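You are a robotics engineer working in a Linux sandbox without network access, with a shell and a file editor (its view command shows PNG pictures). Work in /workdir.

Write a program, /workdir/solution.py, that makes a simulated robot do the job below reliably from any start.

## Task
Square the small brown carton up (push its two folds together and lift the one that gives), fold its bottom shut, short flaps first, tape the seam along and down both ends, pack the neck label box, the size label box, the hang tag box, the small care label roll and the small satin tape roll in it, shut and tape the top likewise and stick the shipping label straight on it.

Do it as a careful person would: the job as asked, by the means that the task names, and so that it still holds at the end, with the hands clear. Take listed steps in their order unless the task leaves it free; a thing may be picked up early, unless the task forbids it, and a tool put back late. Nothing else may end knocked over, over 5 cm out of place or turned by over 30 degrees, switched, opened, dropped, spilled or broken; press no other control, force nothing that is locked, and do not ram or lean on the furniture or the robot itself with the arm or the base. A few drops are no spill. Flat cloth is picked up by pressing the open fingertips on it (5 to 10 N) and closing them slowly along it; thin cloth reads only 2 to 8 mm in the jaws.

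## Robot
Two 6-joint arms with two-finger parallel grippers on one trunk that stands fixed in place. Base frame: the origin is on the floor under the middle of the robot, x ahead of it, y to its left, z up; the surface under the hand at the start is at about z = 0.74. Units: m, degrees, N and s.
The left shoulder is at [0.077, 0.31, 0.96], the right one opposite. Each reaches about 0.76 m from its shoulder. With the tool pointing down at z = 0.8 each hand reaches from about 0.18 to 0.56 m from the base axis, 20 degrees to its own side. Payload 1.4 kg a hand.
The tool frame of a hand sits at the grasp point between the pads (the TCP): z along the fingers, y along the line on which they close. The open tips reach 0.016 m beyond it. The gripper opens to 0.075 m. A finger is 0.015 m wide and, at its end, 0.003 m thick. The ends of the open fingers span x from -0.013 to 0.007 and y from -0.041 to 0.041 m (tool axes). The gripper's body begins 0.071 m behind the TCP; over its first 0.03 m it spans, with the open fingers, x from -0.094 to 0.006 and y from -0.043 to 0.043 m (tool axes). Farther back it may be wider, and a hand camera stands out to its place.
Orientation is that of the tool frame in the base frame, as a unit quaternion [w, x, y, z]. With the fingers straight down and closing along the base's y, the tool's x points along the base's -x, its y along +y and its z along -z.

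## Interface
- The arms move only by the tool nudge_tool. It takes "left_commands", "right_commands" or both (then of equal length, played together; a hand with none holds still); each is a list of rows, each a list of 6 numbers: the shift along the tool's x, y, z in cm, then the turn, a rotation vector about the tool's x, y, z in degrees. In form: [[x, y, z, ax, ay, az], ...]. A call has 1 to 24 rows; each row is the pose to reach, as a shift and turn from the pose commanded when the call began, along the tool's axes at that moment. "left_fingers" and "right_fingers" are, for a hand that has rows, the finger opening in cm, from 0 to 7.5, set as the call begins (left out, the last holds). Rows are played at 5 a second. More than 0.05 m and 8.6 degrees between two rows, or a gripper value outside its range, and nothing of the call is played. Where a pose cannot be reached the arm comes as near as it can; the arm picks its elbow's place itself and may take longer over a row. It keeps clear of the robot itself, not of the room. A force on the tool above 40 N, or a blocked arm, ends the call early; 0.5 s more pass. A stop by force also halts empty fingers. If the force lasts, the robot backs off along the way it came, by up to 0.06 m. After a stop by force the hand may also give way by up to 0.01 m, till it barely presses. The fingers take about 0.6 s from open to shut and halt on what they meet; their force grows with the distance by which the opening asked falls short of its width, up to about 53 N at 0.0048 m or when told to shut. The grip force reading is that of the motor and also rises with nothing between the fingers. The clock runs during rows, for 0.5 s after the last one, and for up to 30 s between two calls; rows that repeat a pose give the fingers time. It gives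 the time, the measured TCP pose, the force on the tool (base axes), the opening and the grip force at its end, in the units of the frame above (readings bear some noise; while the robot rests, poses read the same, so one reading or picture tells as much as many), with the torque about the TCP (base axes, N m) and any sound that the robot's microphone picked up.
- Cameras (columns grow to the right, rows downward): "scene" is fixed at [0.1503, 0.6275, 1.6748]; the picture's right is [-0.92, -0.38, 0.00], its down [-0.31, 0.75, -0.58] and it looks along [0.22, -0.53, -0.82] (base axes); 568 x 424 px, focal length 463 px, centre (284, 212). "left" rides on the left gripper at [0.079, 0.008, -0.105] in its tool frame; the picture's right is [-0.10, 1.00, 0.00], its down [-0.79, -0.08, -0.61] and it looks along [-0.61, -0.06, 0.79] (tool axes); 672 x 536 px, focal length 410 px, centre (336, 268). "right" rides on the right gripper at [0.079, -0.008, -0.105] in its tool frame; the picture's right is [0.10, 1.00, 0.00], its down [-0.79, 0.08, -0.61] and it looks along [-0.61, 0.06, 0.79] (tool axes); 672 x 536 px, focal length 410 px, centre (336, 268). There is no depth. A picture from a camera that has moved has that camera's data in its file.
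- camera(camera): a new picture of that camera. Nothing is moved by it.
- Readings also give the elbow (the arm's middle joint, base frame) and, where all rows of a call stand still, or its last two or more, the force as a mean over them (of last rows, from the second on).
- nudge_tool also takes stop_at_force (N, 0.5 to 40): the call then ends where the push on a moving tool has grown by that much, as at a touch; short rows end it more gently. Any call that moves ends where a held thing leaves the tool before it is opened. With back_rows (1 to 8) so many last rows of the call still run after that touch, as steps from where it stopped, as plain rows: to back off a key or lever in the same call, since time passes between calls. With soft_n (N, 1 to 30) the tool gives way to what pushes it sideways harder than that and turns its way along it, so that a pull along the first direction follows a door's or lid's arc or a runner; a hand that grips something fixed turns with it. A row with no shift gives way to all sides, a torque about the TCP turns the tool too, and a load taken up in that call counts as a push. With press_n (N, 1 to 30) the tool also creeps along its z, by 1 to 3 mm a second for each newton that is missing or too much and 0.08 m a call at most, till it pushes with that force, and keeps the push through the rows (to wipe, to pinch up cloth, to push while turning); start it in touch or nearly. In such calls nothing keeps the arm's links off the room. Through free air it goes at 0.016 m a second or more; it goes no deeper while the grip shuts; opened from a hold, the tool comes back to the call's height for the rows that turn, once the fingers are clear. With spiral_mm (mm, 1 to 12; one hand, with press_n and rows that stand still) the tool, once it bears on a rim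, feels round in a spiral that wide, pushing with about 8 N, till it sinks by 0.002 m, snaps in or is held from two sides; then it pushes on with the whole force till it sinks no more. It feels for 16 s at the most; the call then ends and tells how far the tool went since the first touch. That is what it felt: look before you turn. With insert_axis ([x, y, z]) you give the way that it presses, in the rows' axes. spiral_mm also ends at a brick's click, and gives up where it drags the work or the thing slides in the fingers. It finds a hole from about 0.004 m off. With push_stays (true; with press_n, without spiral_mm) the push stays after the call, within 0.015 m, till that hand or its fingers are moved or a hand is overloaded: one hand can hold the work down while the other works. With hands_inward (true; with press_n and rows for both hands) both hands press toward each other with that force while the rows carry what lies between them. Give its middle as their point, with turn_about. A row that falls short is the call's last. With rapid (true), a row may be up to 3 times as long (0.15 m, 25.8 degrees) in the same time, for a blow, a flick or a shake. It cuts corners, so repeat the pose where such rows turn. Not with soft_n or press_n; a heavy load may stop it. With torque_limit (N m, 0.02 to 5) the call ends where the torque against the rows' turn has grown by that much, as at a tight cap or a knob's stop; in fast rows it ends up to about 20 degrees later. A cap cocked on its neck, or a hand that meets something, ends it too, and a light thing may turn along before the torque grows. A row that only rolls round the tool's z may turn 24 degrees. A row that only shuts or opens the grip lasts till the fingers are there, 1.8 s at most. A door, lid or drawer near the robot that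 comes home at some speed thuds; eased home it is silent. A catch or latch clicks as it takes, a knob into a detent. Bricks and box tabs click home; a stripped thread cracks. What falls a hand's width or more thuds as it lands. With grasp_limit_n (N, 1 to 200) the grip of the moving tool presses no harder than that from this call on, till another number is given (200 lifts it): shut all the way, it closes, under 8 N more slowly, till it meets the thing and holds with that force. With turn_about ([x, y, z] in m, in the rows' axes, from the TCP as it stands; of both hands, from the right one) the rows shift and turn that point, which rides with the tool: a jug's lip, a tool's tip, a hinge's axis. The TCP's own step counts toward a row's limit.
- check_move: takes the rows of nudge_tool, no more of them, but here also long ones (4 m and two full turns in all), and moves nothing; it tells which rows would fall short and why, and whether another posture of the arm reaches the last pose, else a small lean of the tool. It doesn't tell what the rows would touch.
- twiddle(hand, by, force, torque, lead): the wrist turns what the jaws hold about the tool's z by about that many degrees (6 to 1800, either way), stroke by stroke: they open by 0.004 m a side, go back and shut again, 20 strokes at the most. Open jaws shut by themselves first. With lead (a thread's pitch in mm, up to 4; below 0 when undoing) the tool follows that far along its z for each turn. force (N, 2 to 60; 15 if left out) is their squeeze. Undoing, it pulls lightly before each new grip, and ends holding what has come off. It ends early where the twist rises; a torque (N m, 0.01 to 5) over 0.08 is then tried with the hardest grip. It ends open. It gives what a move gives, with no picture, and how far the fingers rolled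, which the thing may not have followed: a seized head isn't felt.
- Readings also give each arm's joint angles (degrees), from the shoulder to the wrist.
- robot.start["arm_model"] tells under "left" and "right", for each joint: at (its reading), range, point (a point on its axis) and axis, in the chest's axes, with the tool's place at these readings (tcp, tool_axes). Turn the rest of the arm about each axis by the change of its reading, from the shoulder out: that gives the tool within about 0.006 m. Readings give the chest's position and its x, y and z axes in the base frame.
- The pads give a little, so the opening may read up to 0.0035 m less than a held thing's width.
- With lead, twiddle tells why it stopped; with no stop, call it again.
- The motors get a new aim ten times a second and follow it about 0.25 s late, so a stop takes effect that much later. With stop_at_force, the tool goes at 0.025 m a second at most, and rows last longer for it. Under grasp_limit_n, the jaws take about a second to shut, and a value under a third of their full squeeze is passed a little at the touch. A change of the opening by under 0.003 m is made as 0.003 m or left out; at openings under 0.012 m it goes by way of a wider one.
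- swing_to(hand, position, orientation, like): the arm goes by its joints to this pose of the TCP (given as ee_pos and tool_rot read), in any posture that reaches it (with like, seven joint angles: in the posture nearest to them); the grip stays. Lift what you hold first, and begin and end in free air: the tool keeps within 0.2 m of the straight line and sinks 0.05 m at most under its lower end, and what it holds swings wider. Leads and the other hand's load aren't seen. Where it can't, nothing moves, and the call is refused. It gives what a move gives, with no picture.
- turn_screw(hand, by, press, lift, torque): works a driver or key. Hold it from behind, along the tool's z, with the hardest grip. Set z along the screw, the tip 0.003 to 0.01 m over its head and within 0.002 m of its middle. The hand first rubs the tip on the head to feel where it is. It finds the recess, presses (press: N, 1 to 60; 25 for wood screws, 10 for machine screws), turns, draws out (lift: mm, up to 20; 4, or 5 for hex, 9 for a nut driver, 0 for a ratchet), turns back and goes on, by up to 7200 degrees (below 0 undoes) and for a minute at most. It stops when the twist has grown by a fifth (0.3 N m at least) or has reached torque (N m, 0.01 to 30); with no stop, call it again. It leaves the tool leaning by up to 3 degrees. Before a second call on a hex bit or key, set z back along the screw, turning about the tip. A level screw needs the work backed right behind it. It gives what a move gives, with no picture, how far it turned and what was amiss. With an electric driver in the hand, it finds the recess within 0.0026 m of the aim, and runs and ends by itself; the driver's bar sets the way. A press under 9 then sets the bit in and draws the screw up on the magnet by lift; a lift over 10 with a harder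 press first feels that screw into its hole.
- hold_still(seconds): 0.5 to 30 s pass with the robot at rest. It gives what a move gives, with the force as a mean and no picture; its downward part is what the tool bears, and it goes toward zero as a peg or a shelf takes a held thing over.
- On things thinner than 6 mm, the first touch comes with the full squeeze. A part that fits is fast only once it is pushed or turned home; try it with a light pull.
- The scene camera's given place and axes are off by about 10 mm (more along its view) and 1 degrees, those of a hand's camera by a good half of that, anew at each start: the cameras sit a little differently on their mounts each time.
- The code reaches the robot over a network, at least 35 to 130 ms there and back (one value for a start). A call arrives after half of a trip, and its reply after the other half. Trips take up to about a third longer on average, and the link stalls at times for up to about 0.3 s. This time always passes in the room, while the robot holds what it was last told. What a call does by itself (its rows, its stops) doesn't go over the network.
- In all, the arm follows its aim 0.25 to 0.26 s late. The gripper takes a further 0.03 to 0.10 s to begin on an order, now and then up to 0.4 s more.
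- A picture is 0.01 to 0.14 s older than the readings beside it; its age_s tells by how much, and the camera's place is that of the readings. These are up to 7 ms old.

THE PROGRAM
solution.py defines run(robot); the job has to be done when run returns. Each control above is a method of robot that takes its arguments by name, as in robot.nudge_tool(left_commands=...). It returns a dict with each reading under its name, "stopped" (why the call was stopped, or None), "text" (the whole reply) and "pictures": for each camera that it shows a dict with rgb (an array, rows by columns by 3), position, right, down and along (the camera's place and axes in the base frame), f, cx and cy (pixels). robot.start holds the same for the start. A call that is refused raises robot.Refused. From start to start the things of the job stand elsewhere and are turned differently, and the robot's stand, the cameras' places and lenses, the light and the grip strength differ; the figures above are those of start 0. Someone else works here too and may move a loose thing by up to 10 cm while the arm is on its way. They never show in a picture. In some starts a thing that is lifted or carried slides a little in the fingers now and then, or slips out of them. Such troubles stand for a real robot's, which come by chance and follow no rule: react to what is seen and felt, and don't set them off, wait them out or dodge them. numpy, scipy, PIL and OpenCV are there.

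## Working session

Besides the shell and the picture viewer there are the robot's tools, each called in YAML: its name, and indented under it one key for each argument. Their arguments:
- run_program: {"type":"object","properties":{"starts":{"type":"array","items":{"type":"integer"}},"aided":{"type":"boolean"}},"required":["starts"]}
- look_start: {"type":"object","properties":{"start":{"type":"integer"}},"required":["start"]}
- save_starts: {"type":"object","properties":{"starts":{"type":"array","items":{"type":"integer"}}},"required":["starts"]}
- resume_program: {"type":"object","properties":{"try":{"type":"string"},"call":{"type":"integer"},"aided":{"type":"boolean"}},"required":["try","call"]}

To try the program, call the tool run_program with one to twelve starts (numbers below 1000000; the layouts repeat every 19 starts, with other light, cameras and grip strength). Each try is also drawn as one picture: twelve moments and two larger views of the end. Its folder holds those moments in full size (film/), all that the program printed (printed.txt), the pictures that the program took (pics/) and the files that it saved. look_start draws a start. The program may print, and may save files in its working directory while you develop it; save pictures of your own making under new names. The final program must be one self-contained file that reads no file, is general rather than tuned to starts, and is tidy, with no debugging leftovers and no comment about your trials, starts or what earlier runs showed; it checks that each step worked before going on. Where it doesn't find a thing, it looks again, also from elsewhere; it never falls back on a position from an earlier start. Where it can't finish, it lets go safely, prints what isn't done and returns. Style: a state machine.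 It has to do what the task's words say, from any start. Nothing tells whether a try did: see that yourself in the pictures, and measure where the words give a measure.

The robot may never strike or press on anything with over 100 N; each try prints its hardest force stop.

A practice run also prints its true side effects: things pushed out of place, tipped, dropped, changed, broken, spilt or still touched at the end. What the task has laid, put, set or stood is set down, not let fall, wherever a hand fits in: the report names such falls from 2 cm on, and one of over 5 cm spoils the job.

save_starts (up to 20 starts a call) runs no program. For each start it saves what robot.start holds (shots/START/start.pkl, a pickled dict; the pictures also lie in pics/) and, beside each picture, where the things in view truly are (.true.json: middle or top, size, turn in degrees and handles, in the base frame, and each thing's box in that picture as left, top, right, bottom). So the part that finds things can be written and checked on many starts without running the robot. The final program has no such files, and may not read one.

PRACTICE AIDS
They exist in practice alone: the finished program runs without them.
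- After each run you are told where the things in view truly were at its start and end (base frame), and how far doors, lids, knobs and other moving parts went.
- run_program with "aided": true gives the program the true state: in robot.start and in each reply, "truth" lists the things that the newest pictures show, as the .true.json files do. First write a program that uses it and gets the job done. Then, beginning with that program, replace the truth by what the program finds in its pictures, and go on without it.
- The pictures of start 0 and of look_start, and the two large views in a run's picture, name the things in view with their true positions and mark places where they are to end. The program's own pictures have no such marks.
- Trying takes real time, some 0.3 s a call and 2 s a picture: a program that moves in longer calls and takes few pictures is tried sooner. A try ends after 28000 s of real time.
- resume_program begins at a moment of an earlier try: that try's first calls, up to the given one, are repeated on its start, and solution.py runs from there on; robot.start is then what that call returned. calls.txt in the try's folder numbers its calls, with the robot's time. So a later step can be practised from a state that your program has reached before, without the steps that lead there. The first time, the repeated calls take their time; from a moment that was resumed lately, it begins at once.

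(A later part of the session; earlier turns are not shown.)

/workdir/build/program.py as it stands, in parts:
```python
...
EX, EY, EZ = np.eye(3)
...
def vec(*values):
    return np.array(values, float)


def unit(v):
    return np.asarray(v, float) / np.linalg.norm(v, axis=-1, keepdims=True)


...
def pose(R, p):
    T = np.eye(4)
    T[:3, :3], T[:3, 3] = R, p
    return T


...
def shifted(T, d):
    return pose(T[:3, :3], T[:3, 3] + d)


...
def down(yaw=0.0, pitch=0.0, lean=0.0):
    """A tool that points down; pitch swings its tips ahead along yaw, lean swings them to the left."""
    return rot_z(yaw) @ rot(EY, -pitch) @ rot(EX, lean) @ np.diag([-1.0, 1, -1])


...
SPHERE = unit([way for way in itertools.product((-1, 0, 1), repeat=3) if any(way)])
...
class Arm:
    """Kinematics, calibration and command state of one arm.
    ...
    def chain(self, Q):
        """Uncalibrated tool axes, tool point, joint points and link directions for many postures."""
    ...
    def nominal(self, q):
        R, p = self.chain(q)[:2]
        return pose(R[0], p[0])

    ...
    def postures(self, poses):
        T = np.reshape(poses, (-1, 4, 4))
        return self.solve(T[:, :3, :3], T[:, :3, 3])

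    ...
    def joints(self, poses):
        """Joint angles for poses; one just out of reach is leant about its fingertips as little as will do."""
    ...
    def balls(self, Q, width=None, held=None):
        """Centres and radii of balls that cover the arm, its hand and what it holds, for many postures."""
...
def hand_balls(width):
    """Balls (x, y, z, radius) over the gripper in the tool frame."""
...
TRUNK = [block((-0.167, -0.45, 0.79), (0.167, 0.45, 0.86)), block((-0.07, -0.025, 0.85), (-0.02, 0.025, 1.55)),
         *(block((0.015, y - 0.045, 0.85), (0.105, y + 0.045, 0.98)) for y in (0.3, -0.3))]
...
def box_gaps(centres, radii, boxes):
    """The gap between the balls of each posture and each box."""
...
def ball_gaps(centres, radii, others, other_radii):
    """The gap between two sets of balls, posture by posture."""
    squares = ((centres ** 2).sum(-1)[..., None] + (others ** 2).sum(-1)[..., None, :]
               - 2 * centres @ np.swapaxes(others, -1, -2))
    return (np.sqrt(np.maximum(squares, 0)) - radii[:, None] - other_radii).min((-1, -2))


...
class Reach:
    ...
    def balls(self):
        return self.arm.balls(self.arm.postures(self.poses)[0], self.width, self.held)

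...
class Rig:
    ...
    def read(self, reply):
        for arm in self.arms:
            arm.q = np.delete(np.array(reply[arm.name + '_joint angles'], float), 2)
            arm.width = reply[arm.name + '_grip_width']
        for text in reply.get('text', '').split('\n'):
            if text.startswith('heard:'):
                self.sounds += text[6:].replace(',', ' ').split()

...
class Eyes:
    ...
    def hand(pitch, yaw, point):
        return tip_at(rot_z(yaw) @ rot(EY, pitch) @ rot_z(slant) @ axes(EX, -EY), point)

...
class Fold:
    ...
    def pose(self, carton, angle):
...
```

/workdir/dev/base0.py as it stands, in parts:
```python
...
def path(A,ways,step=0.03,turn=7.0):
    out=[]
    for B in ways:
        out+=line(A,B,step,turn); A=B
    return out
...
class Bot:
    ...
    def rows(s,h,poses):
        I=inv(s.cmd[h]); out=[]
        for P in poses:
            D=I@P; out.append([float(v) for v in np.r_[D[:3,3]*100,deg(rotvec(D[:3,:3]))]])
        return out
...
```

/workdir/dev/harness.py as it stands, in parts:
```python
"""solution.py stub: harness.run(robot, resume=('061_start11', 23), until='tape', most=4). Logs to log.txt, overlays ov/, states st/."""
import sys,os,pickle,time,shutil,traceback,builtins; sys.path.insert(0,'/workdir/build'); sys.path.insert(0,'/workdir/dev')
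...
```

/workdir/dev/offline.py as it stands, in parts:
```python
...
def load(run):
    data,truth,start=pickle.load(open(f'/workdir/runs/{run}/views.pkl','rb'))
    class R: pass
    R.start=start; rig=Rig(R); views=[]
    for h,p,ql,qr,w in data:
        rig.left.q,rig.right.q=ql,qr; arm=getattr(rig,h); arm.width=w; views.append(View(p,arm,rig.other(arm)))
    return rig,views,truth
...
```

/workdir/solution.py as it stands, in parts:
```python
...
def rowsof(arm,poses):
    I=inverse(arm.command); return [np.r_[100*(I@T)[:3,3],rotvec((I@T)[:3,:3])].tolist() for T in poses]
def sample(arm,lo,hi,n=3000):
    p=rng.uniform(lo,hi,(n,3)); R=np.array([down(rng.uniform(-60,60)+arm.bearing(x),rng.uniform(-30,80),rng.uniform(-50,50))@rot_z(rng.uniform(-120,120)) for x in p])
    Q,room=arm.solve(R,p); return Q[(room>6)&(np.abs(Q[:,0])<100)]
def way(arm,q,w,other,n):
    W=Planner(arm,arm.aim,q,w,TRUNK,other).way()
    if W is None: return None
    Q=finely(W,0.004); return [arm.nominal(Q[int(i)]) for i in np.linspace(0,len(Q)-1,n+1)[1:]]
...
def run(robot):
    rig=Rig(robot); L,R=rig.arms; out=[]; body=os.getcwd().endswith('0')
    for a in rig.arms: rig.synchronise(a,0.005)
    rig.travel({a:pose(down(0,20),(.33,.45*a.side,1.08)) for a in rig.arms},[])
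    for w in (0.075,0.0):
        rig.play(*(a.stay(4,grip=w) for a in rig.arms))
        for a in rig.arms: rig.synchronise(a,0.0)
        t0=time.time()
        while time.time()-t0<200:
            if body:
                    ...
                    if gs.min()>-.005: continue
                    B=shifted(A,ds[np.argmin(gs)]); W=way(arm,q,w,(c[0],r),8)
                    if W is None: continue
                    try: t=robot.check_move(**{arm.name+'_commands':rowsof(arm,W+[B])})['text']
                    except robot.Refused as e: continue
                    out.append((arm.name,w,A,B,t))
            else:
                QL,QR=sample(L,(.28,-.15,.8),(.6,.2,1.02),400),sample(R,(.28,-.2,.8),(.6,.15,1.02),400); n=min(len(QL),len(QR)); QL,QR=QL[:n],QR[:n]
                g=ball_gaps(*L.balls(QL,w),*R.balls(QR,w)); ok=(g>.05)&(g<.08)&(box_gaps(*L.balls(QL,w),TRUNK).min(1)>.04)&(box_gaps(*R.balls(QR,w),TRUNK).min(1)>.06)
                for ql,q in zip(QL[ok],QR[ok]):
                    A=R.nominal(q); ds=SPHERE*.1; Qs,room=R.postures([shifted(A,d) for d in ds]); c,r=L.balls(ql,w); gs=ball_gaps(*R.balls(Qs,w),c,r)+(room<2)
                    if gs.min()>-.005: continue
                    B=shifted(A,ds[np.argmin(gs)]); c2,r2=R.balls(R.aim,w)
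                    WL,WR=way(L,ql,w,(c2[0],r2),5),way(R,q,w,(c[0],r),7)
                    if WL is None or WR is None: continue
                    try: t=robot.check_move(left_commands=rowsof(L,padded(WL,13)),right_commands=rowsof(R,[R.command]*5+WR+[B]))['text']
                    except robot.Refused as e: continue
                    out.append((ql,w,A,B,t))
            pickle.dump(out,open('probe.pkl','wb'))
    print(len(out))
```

```bash
cd /workdir; cat > tmp/probe1.py <<'E'
import sys,re,pickle; sys.path.insert(0,'/workdir/build')
from program import *
np.set_printoptions(suppress=True,precision=3,linewidth=200)
out=pickle.load(open('runs/074_start0/probe.pkl','rb'))
C=collections.Counter(); rows=[]
arms={n:Arm(n) for n in('left','right')}
for name,w,A,B,t in out:
    m=re.findall(r"would fall short: row (\d+)[^(]*\(row \d+: ([^;]*); short by ([\d.]+) m and ([\d.]+)",t)
    C[(m[0][0],m[0][1]) if m else t[:50]]+=1
    if m and m[0][0]=='9' and 'body' in m[0][1]:
        d=B[:3,3]-A[:3,3]; T=shifted(B,-unit(d)*float(m[0][2])); arm=arms[name]; q=arm.postures(T)[0][0]
        c,r=arm.balls(q,w); c=c[0]
        g=np.array([box_gaps(c[i][None,None],r[i:i+1],TRUNK)[0] for i in range(len(c))]); i,b=np.unravel_index(np.argmin(g),g.shape)
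        rows.append((name,w,q,g.min(),i,b,c[i],r[i]))
print(C.most_common(12))
pickle.dump(rows,open('tmp/body.pkl','wb'))
by=collections.defaultdict(list)
for name,w,q,g,i,b,c,r in rows: by[(b,'finger' if i<24 else 'body' if i<40 else 'barrel' if i<44 else 'stalk' if i<48 else 'cam' if i<49 else 'j5' if i<51 else 'motor' if i<53 else 'fore' if i<59 else 'upper',w)].append(g*1000)
for k,v in sorted(by.items()): print(k,len(v),np.percentile(v,(0,10,50,90,100)).round())
E
python tmp/probe1.py
```

```text
[(('9', "the arm would meet the robot's body"), 974), ('every row is in reach', 241), (('8', 'joint 6 at its end (1 is at the shoulder)'), 3)]
(np.int64(0), 'barrel', 0.0) 14 [-18. -14.  -6.  -4.   8.]
(np.int64(0), 'barrel', 0.075) 17 [-20. -14.  -6.  -1.  16.]
(np.int64(0), 'body', 0.0) 62 [-18. -12.  -6.  -3.   1.]
(np.int64(0), 'body', 0.075) 9 [-10. -10.  -6.  -1.   3.]
(np.int64(0), 'cam', 0.0) 138 [-25. -11.  -5.   1.   3.]
(np.int64(0), 'cam', 0.075) 129 [-26. -12.  -5.   2.   4.]
(np.int64(0), 'finger', 0.0) 135 [-16.  -5.  -2.   0.   7.]
(np.int64(0), 'finger', 0.075) 261 [-19. -10.  -2.   1.  36.]
(np.int64(0), 'j5', 0.0) 3 [-7. -6. -4. -4. -4.]
(np.int64(0), 'j5', 0.075) 2 [-6. -6. -3. -0.  1.]
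(np.int64(0), 'stalk', 0.075) 1 [-10. -10. -10. -10. -10.]
(np.int64(1), 'barrel', 0.0) 2 [-7. -5.  3. 11. 13.]
(np.int64(1), 'barrel', 0.075) 1 [10. 10. 10. 10. 10.]
(np.int64(1), 'cam', 0.0) 2 [-12. -11.  -8.  -4.  -3.]
(np.int64(1), 'cam', 0.075) 1 [-7. -7. -7. -7. -7.]
(np.int64(1), 'finger', 0.075) 5 [-2. -2. -0.  3.  4.]
(np.int64(1), 'fore', 0.0) 1 [-1. -1. -1. -1. -1.]
(np.int64(1), 'j5', 0.0) 7 [-4. -3. -0.  3.  3.]
(np.int64(1), 'j5', 0.075) 4 [-1. -1. -1. -1. -0.]
(np.int64(1), 'motor', 0.0) 9 [-20. -19. -11.  -0.   3.]
(np.int64(1), 'motor', 0.075) 13 [-19. -17.  -9.   7.  12.]
(np.int64(2), 'body', 0.0) 5 [-3. -3.  2.  9. 10.]
(np.int64(2), 'cam', 0.0) 32 [-8. -4.  5. 22. 32.]
(np.int64(2), 'cam', 0.075) 21 [-11.  -9.   8.  21.  28.]
(np.int64(2), 'finger', 0.0) 1 [19. 19. 19. 19. 19.]
(np.int64(2), 'finger', 0.075) 8 [-0.  3.  8. 18. 27.]
(np.int64(3), 'body', 0.0) 4 [ 1.  2.  4. 13. 16.]
(np.int64(3), 'cam', 0.0) 32 [-9. -6.  7. 26. 45.]
(np.int64(3), 'cam', 0.075) 42 [-15.  -3.   5.  20.  35.]
(np.int64(3), 'finger', 0.0) 1 [16. 16. 16. 16. 16.]
(np.int64(3), 'finger', 0.075) 11 [-2.  0. 11. 21. 21.]
(np.int64(3), 'upper', 0.0) 1 [51. 51. 51. 51. 51.]
```

```bash
cd /workdir; cat >> tmp/probe1.py <<'E'
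print()
for name,w,q,g,i,b,c,r in sorted(rows,key=lambda x:-x[3])[:45]:
    arm=arms[name]; d=c-arm.root; out=vec(cos(q[0]),-arm.side*sin(q[0]),0); ac=np.cross(EZ,out)
    C,R=arm.balls(q,w); C=C[0]; sh,el=[p[0] for p in arm.chain(q)[2][:2]]
    t=np.clip((C[:51]-sh)@unit(el-sh),0,.264); du=np.linalg.norm(C[:51]-sh-t[:,None]*unit(el-sh),axis=1)-R[:51]
    print(name[0],w,f'g{g*1000:.0f} ball{i} box{b}','rad %.0f out %.0f across %.0f z %.0f'%(1000*(np.hypot(*d[:2])-r),1000*d@out,1000*d@ac*arm.side,1000*d[2]),'upper %.0f @%.0f'%(1000*du.min(),1000*t[du.argmin()]),q.round())
E
python tmp/probe1.py | tail -45
```

```text
r 0.0 g51 ball59 box3 rad -26 out -16 across 0 z 113 upper 29 @102 [ 21. -17. 132.  81. 137.  17.]
r 0.0 g45 ball48 box3 rad 68 out 89 across -4 z 81 upper 32 @92 [-50.  10. 132.  76.  55. -13.]
l 0.075 g36 ball1 box0 rad 122 out 127 across 3 z -59 upper 38 @68 [ 63. -19. 135.  69. 106.  18.]
r 0.075 g35 ball48 box3 rad 36 out 57 across 2 z 76 upper 40 @59 [ 32. -20. 134.  66. 126.  14.]
r 0.0 g35 ball48 box3 rad 32 out 51 across 11 z 75 upper 41 @54 [-71. -26. 133.  67.  55. -21.]
r 0.075 g35 ball48 box3 rad 32 out 19 across 49 z 76 upper 32 @73 [ 25. -15. 154.  56. 164.  -8.]
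r 0.075 g33 ball48 box3 rad 31 out 45 across -26 z 74 upper 41 @54 [ 31. -27. 132.  78. 134.  39.]
l 0.075 g32 ball1 box0 rad 107 out 108 across 28 z -63 upper 42 @61 [-20. -16. 136.  75. 116.  32.]
l 0.0 g32 ball48 box2 rad 37 out 58 across -2 z 72 upper 40 @53 [-74. -21. 135.  61.  76.  -4.]
r 0.075 g29 ball48 box3 rad 78 out 98 across -13 z 55 upper 40 @75 [-52.  16. 132.  72.  37. -17.]
l 0.075 g28 ball48 box2 rad 38 out 40 across -43 z 68 upper 42 @54 [-36. -24. 143.  55.  10.  -6.]
r 0.0 g28 ball48 box3 rad 53 out 67 across 31 z 63 upper 43 @56 [ 49.  -8. 138.  59. 150.   7.]
l 0.075 g27 ball48 box2 rad 41 out 58 across 21 z 68 upper 44 @48 [ 72. -23. 137.  57. 118.   0.]
l 0.075 g27 ball16 box2 rad 85 out 99 across 2 z 24 upper 40 @88 [-29. -37. 138.  71.  70.  10.]
l 0.0 g26 ball48 box2 rad 72 out 91 across -19 z 9 upper 53 @0 [-19. -35. 147.  33. 106.  15.]
r 0.0 g26 ball48 box3 rad 36 out 44 across 36 z 65 upper 42 @47 [-52. -27. 136.  71.  60. -32.]
r 0.0 g24 ball48 box3 rad 69 out 86 across -26 z 5 upper 50 @0 [-18. -28. 147.  32.  83.   9.]
l 0.0 g22 ball48 box2 rad 67 out 82 across -32 z 19 upper 48 @23 [-18.   3. 141.  47.  54.   3.]
l 0.0 g22 ball48 box2 rad 35 out 56 across -7 z 63 upper 44 @33 [-45. -34. 137.  55.  57. -10.]
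l 0.075 g21 ball48 box2 rad 43 out 50 across -41 z 62 upper 49 @38 [ -6. -30. 140.  55.  81.  16.]
l 0.075 g21 ball48 box2 rad 67 out 83 across -27 z -9 upper 48 @1 [-14.   9. 143.  40.  60.   2.]
r 0.075 g21 ball1 box3 rad 67 out 71 across -6 z -49 upper 51 @0 [  3. -17. 137.  73.  87.  38.]
r 0.0 g21 ball48 box3 rad 69 out 82 across -36 z 0 upper 51 @0 [-10.  -6. 143.  47. 107.  24.]
l 0.0 g21 ball48 box2 rad 48 out 63 across 28 z 58 upper 39 @49 [-41. -11. 137.  65.  72. -20.]
r 0.075 g21 ball17 box3 rad 67 out 75 across -30 z 11 upper 50 @0 [-101.  -26.  141.   71.   63.   32.]
r 0.075 g20 ball48 box3 rad 47 out 68 across -1 z 55 upper 45 @30 [-80. -24. 137.  53.  77.  -4.]
l 0.0 g20 ball48 box2 rad 70 out 90 across 12 z 12 upper 45 @30 [ 28.  15. 137.  53. 120.   6.]
r 0.0 g19 ball48 box3 rad 56 out 74 across 20 z 57 upper 43 @50 [ 65.  -7. 136.  58. 124.   3.]
l 0.0 g19 ball12 box2 rad 78 out 87 across -22 z 26 upper 40 @102 [ 20. -37. 136.  77.  80.  14.]
l 0.075 g18 ball48 box2 rad 63 out 84 across -7 z 7 upper 43 @7 [-10.  -0. 136.  66.  24. -42.]
l 0.0 g17 ball48 box2 rad 63 out 84 across -4 z 29 upper 47 @18 [ 73. -10. 132.  74. 153.  51.]
r 0.0 g17 ball48 box3 rad 52 out 67 across -30 z 46 upper 49 @17 [ 59. -30. 141.  46.  73.   8.]
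r 0.075 g17 ball48 box3 rad 67 out 87 across -14 z 1 upper 48 @0 [-30. -16. 144.  37.  97.   9.]
l 0.0 g17 ball48 box2 rad 36 out 41 across 39 z 56 upper 40 @38 [-38. -30. 144.  51. 129.  -6.]
l 0.0 g16 ball48 box2 rad 61 out 78 across -23 z 29 upper 48 @6 [-22. -21. 136.  68. 141.  47.]
r 0.0 g16 ball36 box3 rad 62 out 73 across -23 z 21 upper 46 @7 [-100.  -15.  143.   75.   67.   26.]
r 0.075 g16 ball2 box3 rad 69 out 74 across -11 z -10 upper 50 @0 [ 18. -21. 131.  81.  84. -49.]
r 0.075 g16 ball48 box3 rad 44 out 59 across 29 z 52 upper 40 @37 [-79. -19. 136.  67.  56. -31.]
r 0.075 g16 ball43 box0 rad 133 out 163 across 7 z -122 upper 155 @30 [-17.  49. 164. -60.  54. 102.]
r 0.0 g16 ball1 box3 rad 73 out 73 across -24 z -51 upper 45 @84 [ 14. -28. 140.  74.  88.  23.]
r 0.075 g16 ball48 box3 rad 66 out 60 across -63 z 9 upper 54 @10 [-27.   1. 154.  27.  35.  21.]
r 0.075 g16 ball20 box3 rad 60 out 72 across -17 z 26 upper 47 @2 [  -8.  -25.  138.   77.   81. -110.]
l 0.075 g15 ball48 box2 rad 64 out 84 across -7 z -22 upper 47 @0 [ 11. -13. 148.  31. 106.   9.]
r 0.0 g15 ball48 box3 rad 65 out 84 across -16 z 0 upper 45 @0 [  9.  -4. 143.  40.  68.  -1.]
r 0.075 g15 ball16 box3 rad 66 out 79 across 6 z 15 upper 48 @0 [-17. -23. 138.  72.  94. -53.]
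```

```bash
cd /workdir; python - <<'E'
s=open('solution.py').read()
s=s.replace("""right_commands=rowsof(R,[R.command]*5+WR+[B]))['text']
                    except robot.Refused as e: continue""","""right_commands=rowsof(R,[R.command]*5+WR+[B]))['text']
                    except robot.Refused as e: out.append(str(e)); continue""").replace("body=os.getcwd().endswith('0')","body=False").replace('t0<200','t0<4')
s=s.replace("print(len(out))","print(len(out),str(out[:2])[:600])")
open('solution.py','w').write(s)
E
cat > tmp/t.py <<'E'
import sys; sys.path.insert(0,'/workdir/dev'); sys.path.insert(0,'/workdir'); sys.path.insert(0,'/workdir/build')
from dry2 import *
import solution
class F(Fake):
    def check_move(s,**k): print({h:np.round(np.abs(np.diff(v,axis=0)).sum(0)) for h,v in k.items()}); return {'text':'x'}
import os; os.chdir('tmp'); solution.run(F(0))
E
python tmp/t.py 2>&1 | tail -8 | cut -c1-300
```

```text
0 []
```

```bash
cd /workdir; cat > tmp/t.py <<'E'
import sys; sys.path.insert(0,'/workdir/dev'); sys.path.insert(0,'/workdir'); sys.path.insert(0,'/workdir/build')
from solution import *
L,R=Arm('left'),Arm('right'); w=0.
QL,QR=sample(L,(.28,-.15,.8),(.6,.2,1.02),400),sample(R,(.28,-.2,.8),(.6,.15,1.02),400); n=min(len(QL),len(QR)); QL,QR=QL[:n],QR[:n]
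g=ball_gaps(*L.balls(QL,w),*R.balls(QR,w)); print(n,np.percentile(g,(0,10,50,90)),((g>.05)&(g<.08)).sum())
for ql,q in list(zip(QL[g>.05],QR[g>.05]))[:5]:
    A=R.nominal(q); ds=SPHERE*.1; Qs,room=R.postures([shifted(A,d) for d in ds]); c,r=L.balls(ql,w); gs=ball_gaps(*R.balls(Qs,w),c,r)+(room<2); print(gs.min())
    L.aim=L.joints(pose(down(0,20),(.33,.45,1.08)))[0]; R.aim=R.joints(pose(down(0,20),(.33,-.45,1.08)))[0]; c2,r2=R.balls(R.aim,w)
    print(way(L,ql,w,(c2[0],r2),5) is None,way(R,q,w,(c[0],r),7) is None)
E
python tmp/t.py 2>&1 | tail -18 | cut -c1-300; sed -n 1,40p dev/dry2.py
```

```text
197 [-0.05288871 -0.0312778   0.04343767  0.16562086] 22
-0.027645274907281484
False False
0.051611838015579434
False False
0.0364558543753834
False False
0.03179683906593825
False False
0.08583664594081167
False False
"""python dev/dry2.py FILE K : runs FILE on an ideal fake robot with the layout of start K (blank pictures unless rendered)."""
import sys,os,runpy,pickle,glob,json; sys.path.insert(0,'/workdir/build')
from program import *
def things(k):
    seen={}
    for f in glob.glob(f'/workdir/shots/{k}/pics/*.true.json'):
        d=json.load(open(f))
        for t in (d if isinstance(d,list) else d.get('things',d)): seen[t['name']]=t
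    return seen
class Fake:
    class Refused(Exception): pass
    def __init__(s,k):
        st=pickle.load(open(f'/workdir/shots/{k}/start.pkl','rb')); s.t=0; s.truth=things(k); s.rig=None; s.arm={h:Arm(h) for h in ('left','right')}; s.calls=0
        s.T={h:a.nominal(np.delete(np.array(st[h+'_joint angles']),2)) for h,a in s.arm.items()}; s.w=dict(left=.075,right=.075)
        s.lens={h:inverse(s.T[h])@camera_pose(st['pictures'][h]) for h in s.T}; s.start={**s.reply(),'pictures':st['pictures']}
    def reply(s):
        r=dict(time_s=round(s.t,1),stopped=None,text='',truth=list(s.truth.values())); s.calls+=1
        for h,a in s.arm.items(): r.update({h+'_joint angles':np.insert(a.postures(s.T[h])[0][0],2,0),h+'_grip_width':s.w[h]})
        return r
    def nudge_tool(s,**k):
        for h in s.T:
            if h+'_commands' in k: x=k[h+'_commands'][-1]; s.T[h]=s.T[h]@pose(turned(x[3:]),np.array(x[:3])/100); n=len(k[h+'_commands'])
            if h+'_fingers' in k: s.w[h]=k[h+'_fingers']/100
        s.t+=n*.2+.6; return s.reply()
    def swing_to(s,hand,position,orientation): s.T[hand]=pose(Rotation.from_quat(np.roll(orientation,-1)).as_matrix(),position); s.t+=1; return s.reply()
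    def hold_still(s,seconds): s.t+=seconds; return s.reply()
    def camera(s,camera):
        T=s.T[camera]@s.lens[camera]; im=np.full((536,672,3),(120,140,165),'u1'); c=s.truth['small brown carton']
        im[silhouette([project(T,410.2,x) for x in Carton(*c['centre'][:2],c['yaw']+90).solids()])>0]=(150,120,85)
        return dict(truth=list(s.truth.values()),pictures={camera:dict(rgb=im,right=T[:3,0],down=T[:3,1],along=T[:3,2],position=T[:3,3],f=410.2)})
if __name__=='__main__':
    f=os.path.abspath(sys.argv[1]); os.makedirs('/workdir/tmp/dry',exist_ok=True); os.chdir('/workdir/tmp/dry')
    R=Fake(int(sys.argv[2])); runpy.run_path(f)['run'](R); print('dry ok, t=',R.t,R.calls)
```

```bash
cd /workdir; sed -i 's/TRUNK).min(1)>.06)/TRUNK).min(1)>.04)/; s/t0<4:/t0<170:/; s/print(len(out),str(out\[:2\])\[:600\])/print(len(out))/' solution.py; grep -n "t0<\|>.04)$" solution.py | cut -c1-80
```

```text
23:        while time.time()-t0<170:
38:                g=ball_gaps(*L.balls(QL,w),*R.balls(QR,w)); ok=(g>.05)&(g<.08
```

run_program:
  starts: [0]

```text
start 0: the program ran to its end; ended at 87 s after 696 calls; force stops 0; side effects: none; picture: runs/075_start0/film.png
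truly, at the start (base frame, m): small brown carton middle [0.391, -0.098, 0.742], turned -87.0 degrees; neck label box middle [0.6, -0.098, 0.757], turned 15.0 degrees; small brown carton inside top [0.347, -0.1, 0.818], turned -87.0 degrees; size label box middle [0.469, 0.23, 0.755], turned -1.0 degrees; hang tag box middle [0.553, 0.065, 0.758], turned -7.0 degrees; small care label roll middle [0.398, 0.107, 0.756], turned 32.0 degrees; small satin tape roll middle [0.622, 0.155, 0.756], turned -75.0 degrees; shipping label middle [0.736, -0.398, 0.815], turned -77.0 degrees; small brown carton back bottom flap middle [0.31, -0.252, 0.751], turned to 0.0 degrees (shut 90.0, open 0.0); small brown carton back wall middle [0.399, -0.248, 0.751], turned to 178.0 degrees (shut 90.0, open 0.0); small brown carton front bottom flap middle [0.303, -0.103, 0.742], turned to 0.0 degrees (shut 90.0, open 0.0); small brown carton left bottom flap middle [0.305, -0.067, 0.748], turned to 0.0 degrees (shut 90.0, open 0.0); small brown carton left wall middle [0.39, -0.063, 0.748], turned to 2.0 degrees (shut 90.0, open 0.0); small brown carton back top flap middle [0.488, -0.243, 0.751], turned to 0.0 degrees (shut 90.0, open 0.0); small brown carton front top flap middle [0.48, -0.094, 0.742], turned to 0.0 degrees (shut 90.0, open 0.0); small brown carton left top flap middle [0.475, -0.059, 0.748], turned to 0.0 degrees (shut 90.0, open 0.0)
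truly, at the end (base frame, m): neck label box middle [0.6, -0.098, 0.757], turned 15.0 degrees; small brown carton inside top [0.347, -0.1, 0.818], turned -87.0 degrees; size label box middle [0.469, 0.23, 0.755], turned -1.0 degrees; hang tag box middle [0.553, 0.065, 0.758], turned -7.0 degrees; small satin tape roll middle [0.622, 0.155, 0.756], turned -75.0 degrees; shipping label middle [0.736, -0.398, 0.815], turned -77.0 degrees; small brown carton right wall middle [0.401, -0.283, 0.744], turned to 2.0 degrees (shut 90.0, open 0.0); small brown carton back bottom flap middle [0.31, -0.252, 0.751], turned to 0.0 degrees (shut 90.0, open 0.0); small brown carton back wall middle [0.399, -0.248, 0.751], turned to 178.0 degrees (shut 90.0, open 0.0); small brown carton right top flap middle [0.486, -0.279, 0.744], turned to -0.0 degrees (shut 90.0, open 0.0); red tape gun middle [0.553, -0.574, 0.769], turned -13.0 degrees; small brown carton back top flap middle [0.488, -0.243, 0.751], turned to 0.0 degrees (shut 90.0, open 0.0)
truly, parts that move: small brown carton back bottom flap turns from 90 (shut) to 0 (open) degrees: 0 at the start, 0 to 0 on the way, 0 at the end; small brown carton back wall turns from 90 (shut) to 0 (open) degrees: 178 at the start, 178 to 178 on the way, 178 at the end; small brown carton front bottom flap turns from 90 (shut) to 0 (open) degrees: 0 at the start, 0 to 0 on the way, 0 at the end; small brown carton left bottom flap turns from 90 (shut) to 0 (open) degrees: 0 at the start, 0 to 0 on the way, 0 at the end; small brown carton left wall turns from 90 (shut) to 0 (open) degrees: 2 at the start, 2 to 2 on the way, 2 at the end; small brown carton back top flap turns from 90 (shut) to 0 (open) degrees: 0 at the start, 0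 to 0 on the way, 0 at the end; small brown carton front top flap turns from 90 (shut) to 0 (open) degrees: 0 at the start, 0 to 0 on the way, 0 at the end; small brown carton left top flap turns from 90 (shut) to 0 (open) degrees: 0 at the start, 0 to 0 on the way, 0 at the end
687
```

```bash
cd /workdir; cat > tmp/probe2.py <<'E'
import sys,re,pickle; sys.path.insert(0,'/workdir/build')
from program import *
np.set_printoptions(suppress=True,precision=3,linewidth=200)
out=pickle.load(open('runs/075_start0/probe.pkl','rb'))
C=collections.Counter(); rows=[]; L,R=Arm('left'),Arm('right')
def part(i): return 'finger' if i<24 else 'body' if i<40 else 'barrel' if i<44 else 'stalk' if i<48 else 'cam' if i<49 else 'j5' if i<51 else 'motor' if i<53 else 'fore' if i<59 else 'upper'
by=collections.defaultdict(list)
for o in out:
    if isinstance(o,str): C[o[:60]]+=1; continue
    ql,w,A,B,t=o
    m=re.findall(r"would fall short: row (\d+)[^(]*\(row \d+: ([^;]*); short by ([\d.]+) m and ([\d.]+)",t)
    C[(m[0][0],m[0][1]) if m else t[:50]]+=1
    if m and m[0][0]=='13' and 'other' in m[0][1]:
        d=B[:3,3]-A[:3,3]; T=shifted(B,-unit(d)*float(m[0][2])); q=R.postures(T)[0][0]
        (c,r),(c2,r2)=R.balls(q,w),L.balls(ql,w); g=np.linalg.norm(c[0][:,None]-c2[0],axis=2)-r[:,None]-r2; i,j=np.unravel_index(np.argmin(g),g.shape)
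        rows.append((ql,q,w)); by[tuple(sorted((part(i),part(j))))].append(g.min()*1000)
print(C.most_common(12)); pickle.dump(rows,open('tmp/arms.pkl','wb'))
for k,v in sorted(by.items()): print(k,len(v),np.percentile(v,(0,10,50,90,100)).round())
E
python tmp/probe2.py; grep -n "STATE 17" -A32 runs/072_start13/log.txt | cut -c1-220
```

```text
[('every row is in reach', 438), (('13', 'the arm would meet the other arm'), 249)]
('barrel', 'body') 1 [-3. -3. -3. -3. -3.]
('barrel', 'finger') 20 [-5. -3.  3.  9. 25.]
('barrel', 'j5') 11 [-11. -10.  -6.  -0.  -0.]
('barrel', 'motor') 3 [-27. -26. -20.  -6.  -3.]
('body', 'body') 5 [-20. -18.  -5.  -4.  -3.]
('body', 'cam') 1 [-27. -27. -27. -27. -27.]
('body', 'finger') 14 [-23. -17. -10.   9.  40.]
('body', 'fore') 2 [ 5.  7. 14. 20. 22.]
('body', 'j5') 31 [-10.  -7.  -0.   2.   6.]
('body', 'motor') 10 [-33. -30. -13.   3.   8.]
('cam', 'finger') 3 [-23. -20.  -8.  33.  43.]
('cam', 'j5') 27 [-11. -10.  -6.   3.   8.]
('cam', 'motor') 1 [-6. -6. -6. -6. -6.]
('cam', 'upper') 1 [-11. -11. -11. -11. -11.]
('finger', 'finger') 4 [-19. -18. -12.  -7.  -6.]
('finger', 'fore') 3 [12. 15. 30. 37. 39.]
('finger', 'j5') 65 [-14.  -4.   1.   5.   9.]
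('finger', 'motor') 13 [-26. -17.  -3.  12.  45.]
('finger', 'stalk') 1 [-0. -0. -0. -0. -0.]
('fore', 'j5') 8 [-15. -12.   5.  23.  35.]
('fore', 'motor') 4 [-8. -5.  1.  3.  3.]
('j5', 'j5') 6 [-6. -6.  0.  1.  1.]
('j5', 'motor') 7 [-26. -24.  -9.   0.   2.]
('j5', 'upper') 4 [-2. -0.  3.  5.  6.]
('motor', 'motor') 4 [-7. -4. 18. 35. 36.]
149:157   308 STATE 17 tape
150-158   312   tape/look/sight/inspect/shoot/travel:[2358] R lag(-0,2,-1) | err (-9,0,-1) -0 tilt 90 l90 f90 b86 W87 r90
151-159   312     fit q0.88 tape gun (526,-498) 52.7 |  [ov23]
152-160   315   tape/travel:[2360] R lag(-2,2,-6) | err (-9,0,-1) -0 tilt 90 l90 f90 b86 W87 r90
153-161   316   tape/take:[2361] R lag(-4,1,-1) F[1, -1, 5] w50.0 | err (-9,0,-1) -0 tilt 90 l90 f90 b86 W87 r90
154-162   318   tape/take:[2361] R lag(0,-0,-1) F[-6, 4, 6] w21.8 | err (-9,0,-1) -0 tilt 90 l90 f90 b86 W87 r90
155-163   320   tape/take:[2361] R lag(4,-1,-3) F[0, 0, -8] w21.8 | err (-9,0,-1) -0 tilt 90 l90 f90 b86 W87 r90
156-164   325   tape/travel:[2362] R lag(0,1,1) | err (-9,0,-1) -0 tilt 90 l90 f90 b86 W87 r90
157-165   327   TEXT heard: rip
158-165   327   tape/catch_tape:[2365] R lag(0,1,-3) F[12, -5, -5] w21.8 | err (-9,0,-1) -0 tilt 90 l90 f90 b86 W87 r90
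159-166   328   TEXT heard: rip
160-166   328   tape/catch_tape:[2365] R lag(0,0,-7) F[3, -5, -11] w21.8 | err (-9,0,-1) -0 tilt 90 l90 f90 b86 W87 r90
161-167   330   TEXT heard: rip
162-167   330   tape:[2367] R lag(0,3,2) F[1, -2, -9] w21.8 | err (-9,0,-1) -0 tilt 90 l90 f90 b86 W87 r90
163-168   333   TEXT heard: rip, rip
164-168   333   tape:[2367] R lag(-3,6,-3) F[7, 2, 1] w21.8 | err (-9,0,-1) -0 tilt 90 l90 f90 b90 W87 r90
165-169   334   tape/lift:[2368] L lag(-0,-4,1) F[-2, 0, -3] w0.0 | err (-9,0,-1) -0 tilt 90 l90 f90 b90 W87 r90
166-170   338   tape/pin/travel:[2369] L lag(-1,-0,-3) | err (-10,0,-1) -0 tilt 90 l90 b90 W87 f90 r90
167-171   339   tape/pin:[2369] L lag(-1,-2,4) F[1, 1, 4] w0.0 | err (-10,0,-1) -0 tilt 90 l90 W87 b90 f90 r90
168-172   340   tape/pin:[2369] L lag(-2,-3,1) F[-1, 2, 16] w0.0 | err (-11,-1,-1) -0 tilt 90 l90 W87 b90 f90 r90
169-173   344   TEXT heard: rip, rip, rip
170-173   344   tape:[2371] R lag(2,-3,-7) F[0, -9, -1] w21.8 | err (-11,-2,-1) -0 tilt 90 l90 W87 b90 f90 r90
171-174   347   TEXT heard: rip
172-174   347   tape:[2371] R lag(1,-1,-1) F[-4, 13, -5] w21.8 | err (-11,-2,-1) -0 tilt 90 l90 W87 b90 f90 r90
173-175   348   TEXT heard: rip
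174-175   348   tape:[2371] R lag(1,-2,3) F[-2, 4, 1] w21.8 | err (-11,-2,-1) -0 tilt 90 l90 W87 b90 f90 r90
175-176   351   TEXT right hand out of reach, approached as far as the arm can: row 13 (row 13: the arm would meet the other arm; short by 0.004 m and 1.0 degrees)
176-178   353   tape:[2373] R lag(0,0,0) F[0, 0, -1] w21.8 | err (-12,-2,-1) -0 tilt 90 l90 W87 b90 f90 r90
177-178   353 PRINT tape: a move was stopped (out of reach)
178-179   359   TEXT the left forearm leant on something, up to 4 N
179-179   359   TEXT heard: snap
180-180   362   let_go/put/travel:[] R lag(1,-4,-1) | err (-12,-2,-1) -0 tilt 90 l90 W87 b90 f90 r90
181-181   364   let_go/put:[] R lag(-2,-3,0) F[1, 0, 0] w21.8 | err (-12,-2,-1) -0 tilt 90 l90 W87 b90 f90 r90
```

```bash
cd /workdir; cat > tmp/probe3.py <<'E'
import sys,re,pickle; sys.path.insert(0,'/workdir/build')
from program import *
np.set_printoptions(suppress=True,precision=1,linewidth=200)
L,R=Arm('left'),Arm('right'); rows=pickle.load(open('tmp/arms.pkl','rb'))
QL,QR=np.array([r[0] for r in rows]),np.array([r[1] for r in rows]); W=np.array([r[2] for r in rows])
# for samples whose hand-hand gap is large: where is the nearest hand ball in the frame of the other's forearm
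for ql,q,w in rows:
    (c,r),(c2,r2)=R.balls(q,w),L.balls(ql,w); g=np.linalg.norm(c[0][:,None]-c2[0],axis=2)-r[:,None]-r2
    if g[:51,:51].min()<0.011: continue
    best=[]
    for arm,qq,cc,rr in((L,ql,c[0],r),(R,q,c2[0],r2)):
        _,_,(sh,el,kn,wr),(ac,be)=arm.chain(qq); u=unit(kn[0]-el[0]); n=np.cross(u,ac[0]); d=(cc-kn[0])@np.column_stack([u,n,ac[0]*arm.side])
        t=np.clip(d[:,0],-.252,0); dist=np.linalg.norm(d-np.outer(t,EX),axis=1)-rr; i=dist.argmin(); best.append((dist[i],i,d[i]*1000,qq[3]))
    b=min(best,key=lambda b:b[0]); print('g %.0f'%(g.min()*1000),'d %.0f'%(b[0]*1000),'ball',b[1],b[2].round(),'J4 %.0f'%b[3])
E
python tmp/probe3.py | sort -k4 -n | tail -70
```

```text
g -11 d 17 ball 50 [-127.  -15.  -47.] J4 46
g -15 d 19 ball 50 [-103.   -2.  -51.] J4 50
g -8 d 21 ball 50 [-166.  -39.  -36.] J4 -12
g -6 d 23 ball 50 [-105.  -12.  -54.] J4 41
g 5 d 28 ball 50 [-60.  -3. -60.] J4 9
g 3 d 35 ball 50 [-54. -18. -65.] J4 -3
g 0 d 38 ball 50 [-46. -44. -54.] J4 28
g 3 d 38 ball 51 [-184.  -70.  -24.] J4 30
g 36 d 39 ball 50 [-24. -37. -60.] J4 -18
g 30 d 40 ball 2 [-47. -32. -32.] J4 -5
g 6 d 41 ball 50 [  6. -21. -70.] J4 74
g 6 d 41 ball 50 [-159.   -9.  -72.] J4 67
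g 14 d 43 ball 18 [  1. -46. -34.] J4 -12
g 18 d 43 ball 23 [-34. -20. -52.] J4 13
g 2 d 44 ball 50 [  8. -31. -69.] J4 10
g 2 d 44 ball 50 [-28.  27. -71.] J4 -15
g -12 d 45 ball 39 [ 11.  17. -57.] J4 -23
g 12 d 45 ball 50 [  3.  -7. -77.] J4 11
g 5 d 46 ball 24 [-58.  29. -53.] J4 -3
g -17 d 47 ball 22 [-22.  38. -46.] J4 -12
g -33 d 47 ball 27 [36. 48. 15.] J4 55
g 12 d 47 ball 23 [-26.  24. -55.] J4 5
g 34 d 47 ball 50 [-21. -54. -58.] J4 -16
g -11 d 48 ball 27 [ 24.  21. -55.] J4 20
g -3 d 48 ball 22 [-13.  38. -48.] J4 -2
g 6 d 49 ball 50 [-212.  -58.  -56.] J4 14
g 8 d 49 ball 22 [ 17. -14. -58.] J4 78
g -1 d 50 ball 50 [  2.  45. -69.] J4 31
g 14 d 50 ball 22 [  9.   7. -62.] J4 21
g -23 d 52 ball 50 [ 63.   6. -55.] J4 51
g -7 d 52 ball 23 [ -6.  25. -60.] J4 48
g 2 d 52 ball 0 [ -7.  -4. -57.] J4 -39
g 25 d 52 ball 1 [ 24. -10. -50.] J4 -23
g -1 d 53 ball 6 [ 20. -17. -54.] J4 18
g 45 d 54 ball 0 [  7. -29. -50.] J4 -35
g -26 d 58 ball 21 [ -6.  55. -46.] J4 -29
g 3 d 60 ball 50 [-265.  -68.  -61.] J4 62
g 39 d 69 ball 27 [-119.   -3.  -84.] J4 -7
g 0 d 70 ball 1 [-65.  60. -44.] J4 -64
g 22 d 71 ball 0 [  3.   6. -75.] J4 -6
g 35 d 74 ball 50 [-176.   29. -102.] J4 -11
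g -11 d 77 ball 50 [-286.  -33.  -99.] J4 28
g -2 d 80 ball 23 [-181.  -69.  -62.] J4 -11
g 43 d 80 ball 50 [-177.   31. -108.] J4 44
g 40 d 93 ball 39 [ -98.   40. -101.] J4 -62
```

```bash
cd /workdir; cat > tmp/probe4.py <<'E'
import sys,re,pickle; sys.path.insert(0,'/workdir/build')
from program import *
np.set_printoptions(suppress=True,precision=1,linewidth=200)
L,R=Arm('left'),Arm('right'); rows=pickle.load(open('tmp/arms.pkl','rb'))
def balls(arm,Q,w,x):
    Rr,p,(sh,el,kn,wr),(ac,be)=arm.chain(Q); hand=hand_balls(w); u=unit(kn-el); n=np.cross(u,ac)
    links=[(wr-be*t,x[0]) for t in (.045,x[1])]+[(kn+ac*t,x[2]) for t in (-x[3],x[3])]
    a,b=el+n*x[4],kn+n*x[5]
    links+=[(a+(b-a)*t,x[6]) for t in np.linspace(0,.85,6)]+[(sh+(el-sh)*t,.042) for t in (.45,.65,.85)]
    c=np.concatenate([np.einsum('nij,kj->nki',Rr,hand[:,:3])+p[:,None],np.stack([c for c,_ in links],1)],1)
    return c,np.r_[hand[:,3],[r for _,r in links]]
def gaps(x):
    return np.concatenate([ball_gaps(*balls(L,np.array([r[0] for r in rows if r[2]==w]),w,x),*balls(R,np.array([r[1] for r in rows if r[2]==w]),w,x)) for w in (0.,.075)])*1000
x0=vec(.032,.075,.036,.015,0,0,.036)
print(np.percentile(gaps(x0),(0,5,25,50,75,95,98,100)))
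x=least_squares(lambda x:np.r_[gaps(x)+3,(x-x0)*100],x0,loss='soft_l1',f_scale=5).x; print(x*1000,np.percentile(gaps(x),(0,5,25,50,75,95,98,100)))
for x in (vec(.032,.075,.034,.022,0,0,.036),vec(.032,.075,.036,.02,0,0,.036)): print(np.percentile(gaps(x),(0,5,25,50,75,95,98,100)), np.sort(gaps(x))[-12:])
E
python tmp/probe4.py; grep -n "motor\|0\.06\|\.06" dev/plan.py | head
```

```text
[-27.3 -13.4  -5.3  -0.1   2.9   8.4  20.9  43. ]
[34.9 72.5 53.1 -0.  44.  23.2 46.5] [-27.3 -13.6  -6.6  -2.9   0.2   5.3   7.7  38.9]
[-27.3 -13.5  -5.5  -0.4   2.3   8.1  16.1  43. ] [ 8.2  8.5  8.9  9.2  9.5 11.4 15.4 33.5 35.3 38.3 39.5 43. ]
[-27.3 -13.5  -5.5  -0.5   2.2   8.1  16.1  43. ] [ 8.2  8.5  8.6  8.9  9.2  9.5 15.4 33.5 35.3 38.3 39.5 43. ]
9:    a = q[:,1:4].sum(1); S = V(0.06, s*0.3, 0.96) + L0*r; E = S + L1*d(q[:,1]); F = E + L2*d(q[:,1]+q[:,2]-rad(BEND))
25:    links = [(W-wv*t, .032) for t in (.045, .075)] + [(F-wv*.06+n*t, .036) for t in (-.015, .015)]
26:    links += [(E+(F-wv*.06-E)*t, .036) for t in np.linspace(0,.85,6)] + [(S+(E-S)*t, .042) for t in (.45,.65,.85)]
61:            d = q-tree[0][i]; L = np.linalg.norm(d*REACH); new = q if L < .06 else tree[0][i] + d*.06/L
64:            if L < .06 or limit == 0: return True
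117:    W = p - LA*z - LB*x - V(0.06, s*0.3, 0.96)
```

```bash
cd /workdir; cat > tmp/probe4.py <<'E'
import sys,re,pickle; sys.path.insert(0,'/workdir/build')
from program import *
np.set_printoptions(suppress=True,precision=1,linewidth=200)
L,R=Arm('left'),Arm('right'); rows=pickle.load(open('tmp/arms.pkl','rb')); body=pickle.load(open('tmp/body.pkl','rb'))
def balls(arm,Q,w,x):
    Rr,p,(sh,el,kn,wr),(ac,be)=arm.chain(Q); hand=hand_balls(w); u=unit(kn-el); n=np.cross(u,ac)
    links=[(wr-be*t,.032) for t in (.045,.075)]+[(kn+ac*t,x[0]) for t in (-x[1],x[1])]+[((kn+wr)/2-be*x[5],x[6])]
    a,b=el+n*x[2],kn+n*x[3]
    links+=[(a+(b-a)*t,x[4]) for t in np.linspace(0,.85,6)]+[(sh+(el-sh)*t,.045) for t in (.45,.65,.85,1)]
    c=np.concatenate([np.einsum('nij,kj->nki',Rr,hand[:,:3])+p[:,None],np.stack([c for c,_ in links],1)],1)
    return c,np.r_[hand[:,3],[r for _,r in links]]
def gaps(x):
    return np.concatenate([ball_gaps(*balls(L,np.array([r[0] for r in rows if r[2]==w]),w,x),*balls(R,np.array([r[1] for r in rows if r[2]==w]),w,x)) for w in (0.,.075)])*1000
x0=vec(.036,.018,.05,.01,.038,.04,.03)
print(np.percentile(gaps(x0),(0,5,25,50,75,95,98,100)),np.sort(gaps(x0))[-12:])
x=least_squares(lambda x:np.r_[gaps(x)+3,(x-x0)*300],x0,loss='soft_l1',f_scale=5).x; print(x*1000,np.percentile(gaps(x),(0,5,25,50,75,95,98,100)),np.sort(gaps(x))[-12:])
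T=[TRUNK[0],TRUNK[1]]
for rb,ru in((.07,.05),(.068,.047),(.065,.045)):
  g=[]
  for name,w,q,*_ in body:
    arm=L if name=='left' else R; c,r=balls(arm,q,w,x0); sh,el=[p[0] for p in arm.chain(q)[2][:2]]
    own=np.array([sh+(el-sh)*t for t in np.linspace(0,.5,6)]+[arm.root-EZ*t for t in (.04,.08)]); 
    g.append(min(box_gaps(c,r,T).min(),ball_gaps(c[:,:51],r[:51],own[None],np.r_[[ru]*6,rb,rb])[0]))
  g=np.array(g)*1000; print(np.percentile(g,(0,5,25,50,75,95,98,100)),np.sort(g)[-12:])
E
python tmp/probe4.py
```

```text
[-27.3 -12.9  -5.3  -0.3   2.2   8.1  17.1  39.5] [ 8.5  8.9  9.  13.9 14.7 15.5 17.1 17.4 32.7 34.4 38.3 39.5]
[52.   2.2 35.2 27.1 45.7 38.  36.3] [-27.3 -13.3  -5.9  -1.9   1.3   5.6   9.1  39.5] [ 5.7  5.9  6.2  8.   8.1  8.5  8.9 12.6 24.7 27.7 30.5 39.5]
[-26.2 -14.4  -7.   -3.8  -1.1   1.7   2.7  10.8] [ 3.3  3.3  3.3  3.5  3.6  3.6  3.8  4.2  4.6  5.2  6.1 10.8]
[-26.2 -13.5  -6.5  -3.4  -0.8   2.3   3.3  10.8] [ 4.4  4.4  4.6  5.   5.2  5.8  6.1  6.6  6.8  7.2  8.2 10.8]
[-26.2 -13.1  -6.1  -3.1  -0.5   2.7   5.   10.8] [ 6.2  6.4  6.4  6.6  7.   7.2  7.8  8.8  9.2  9.6 10.2 10.8]
```

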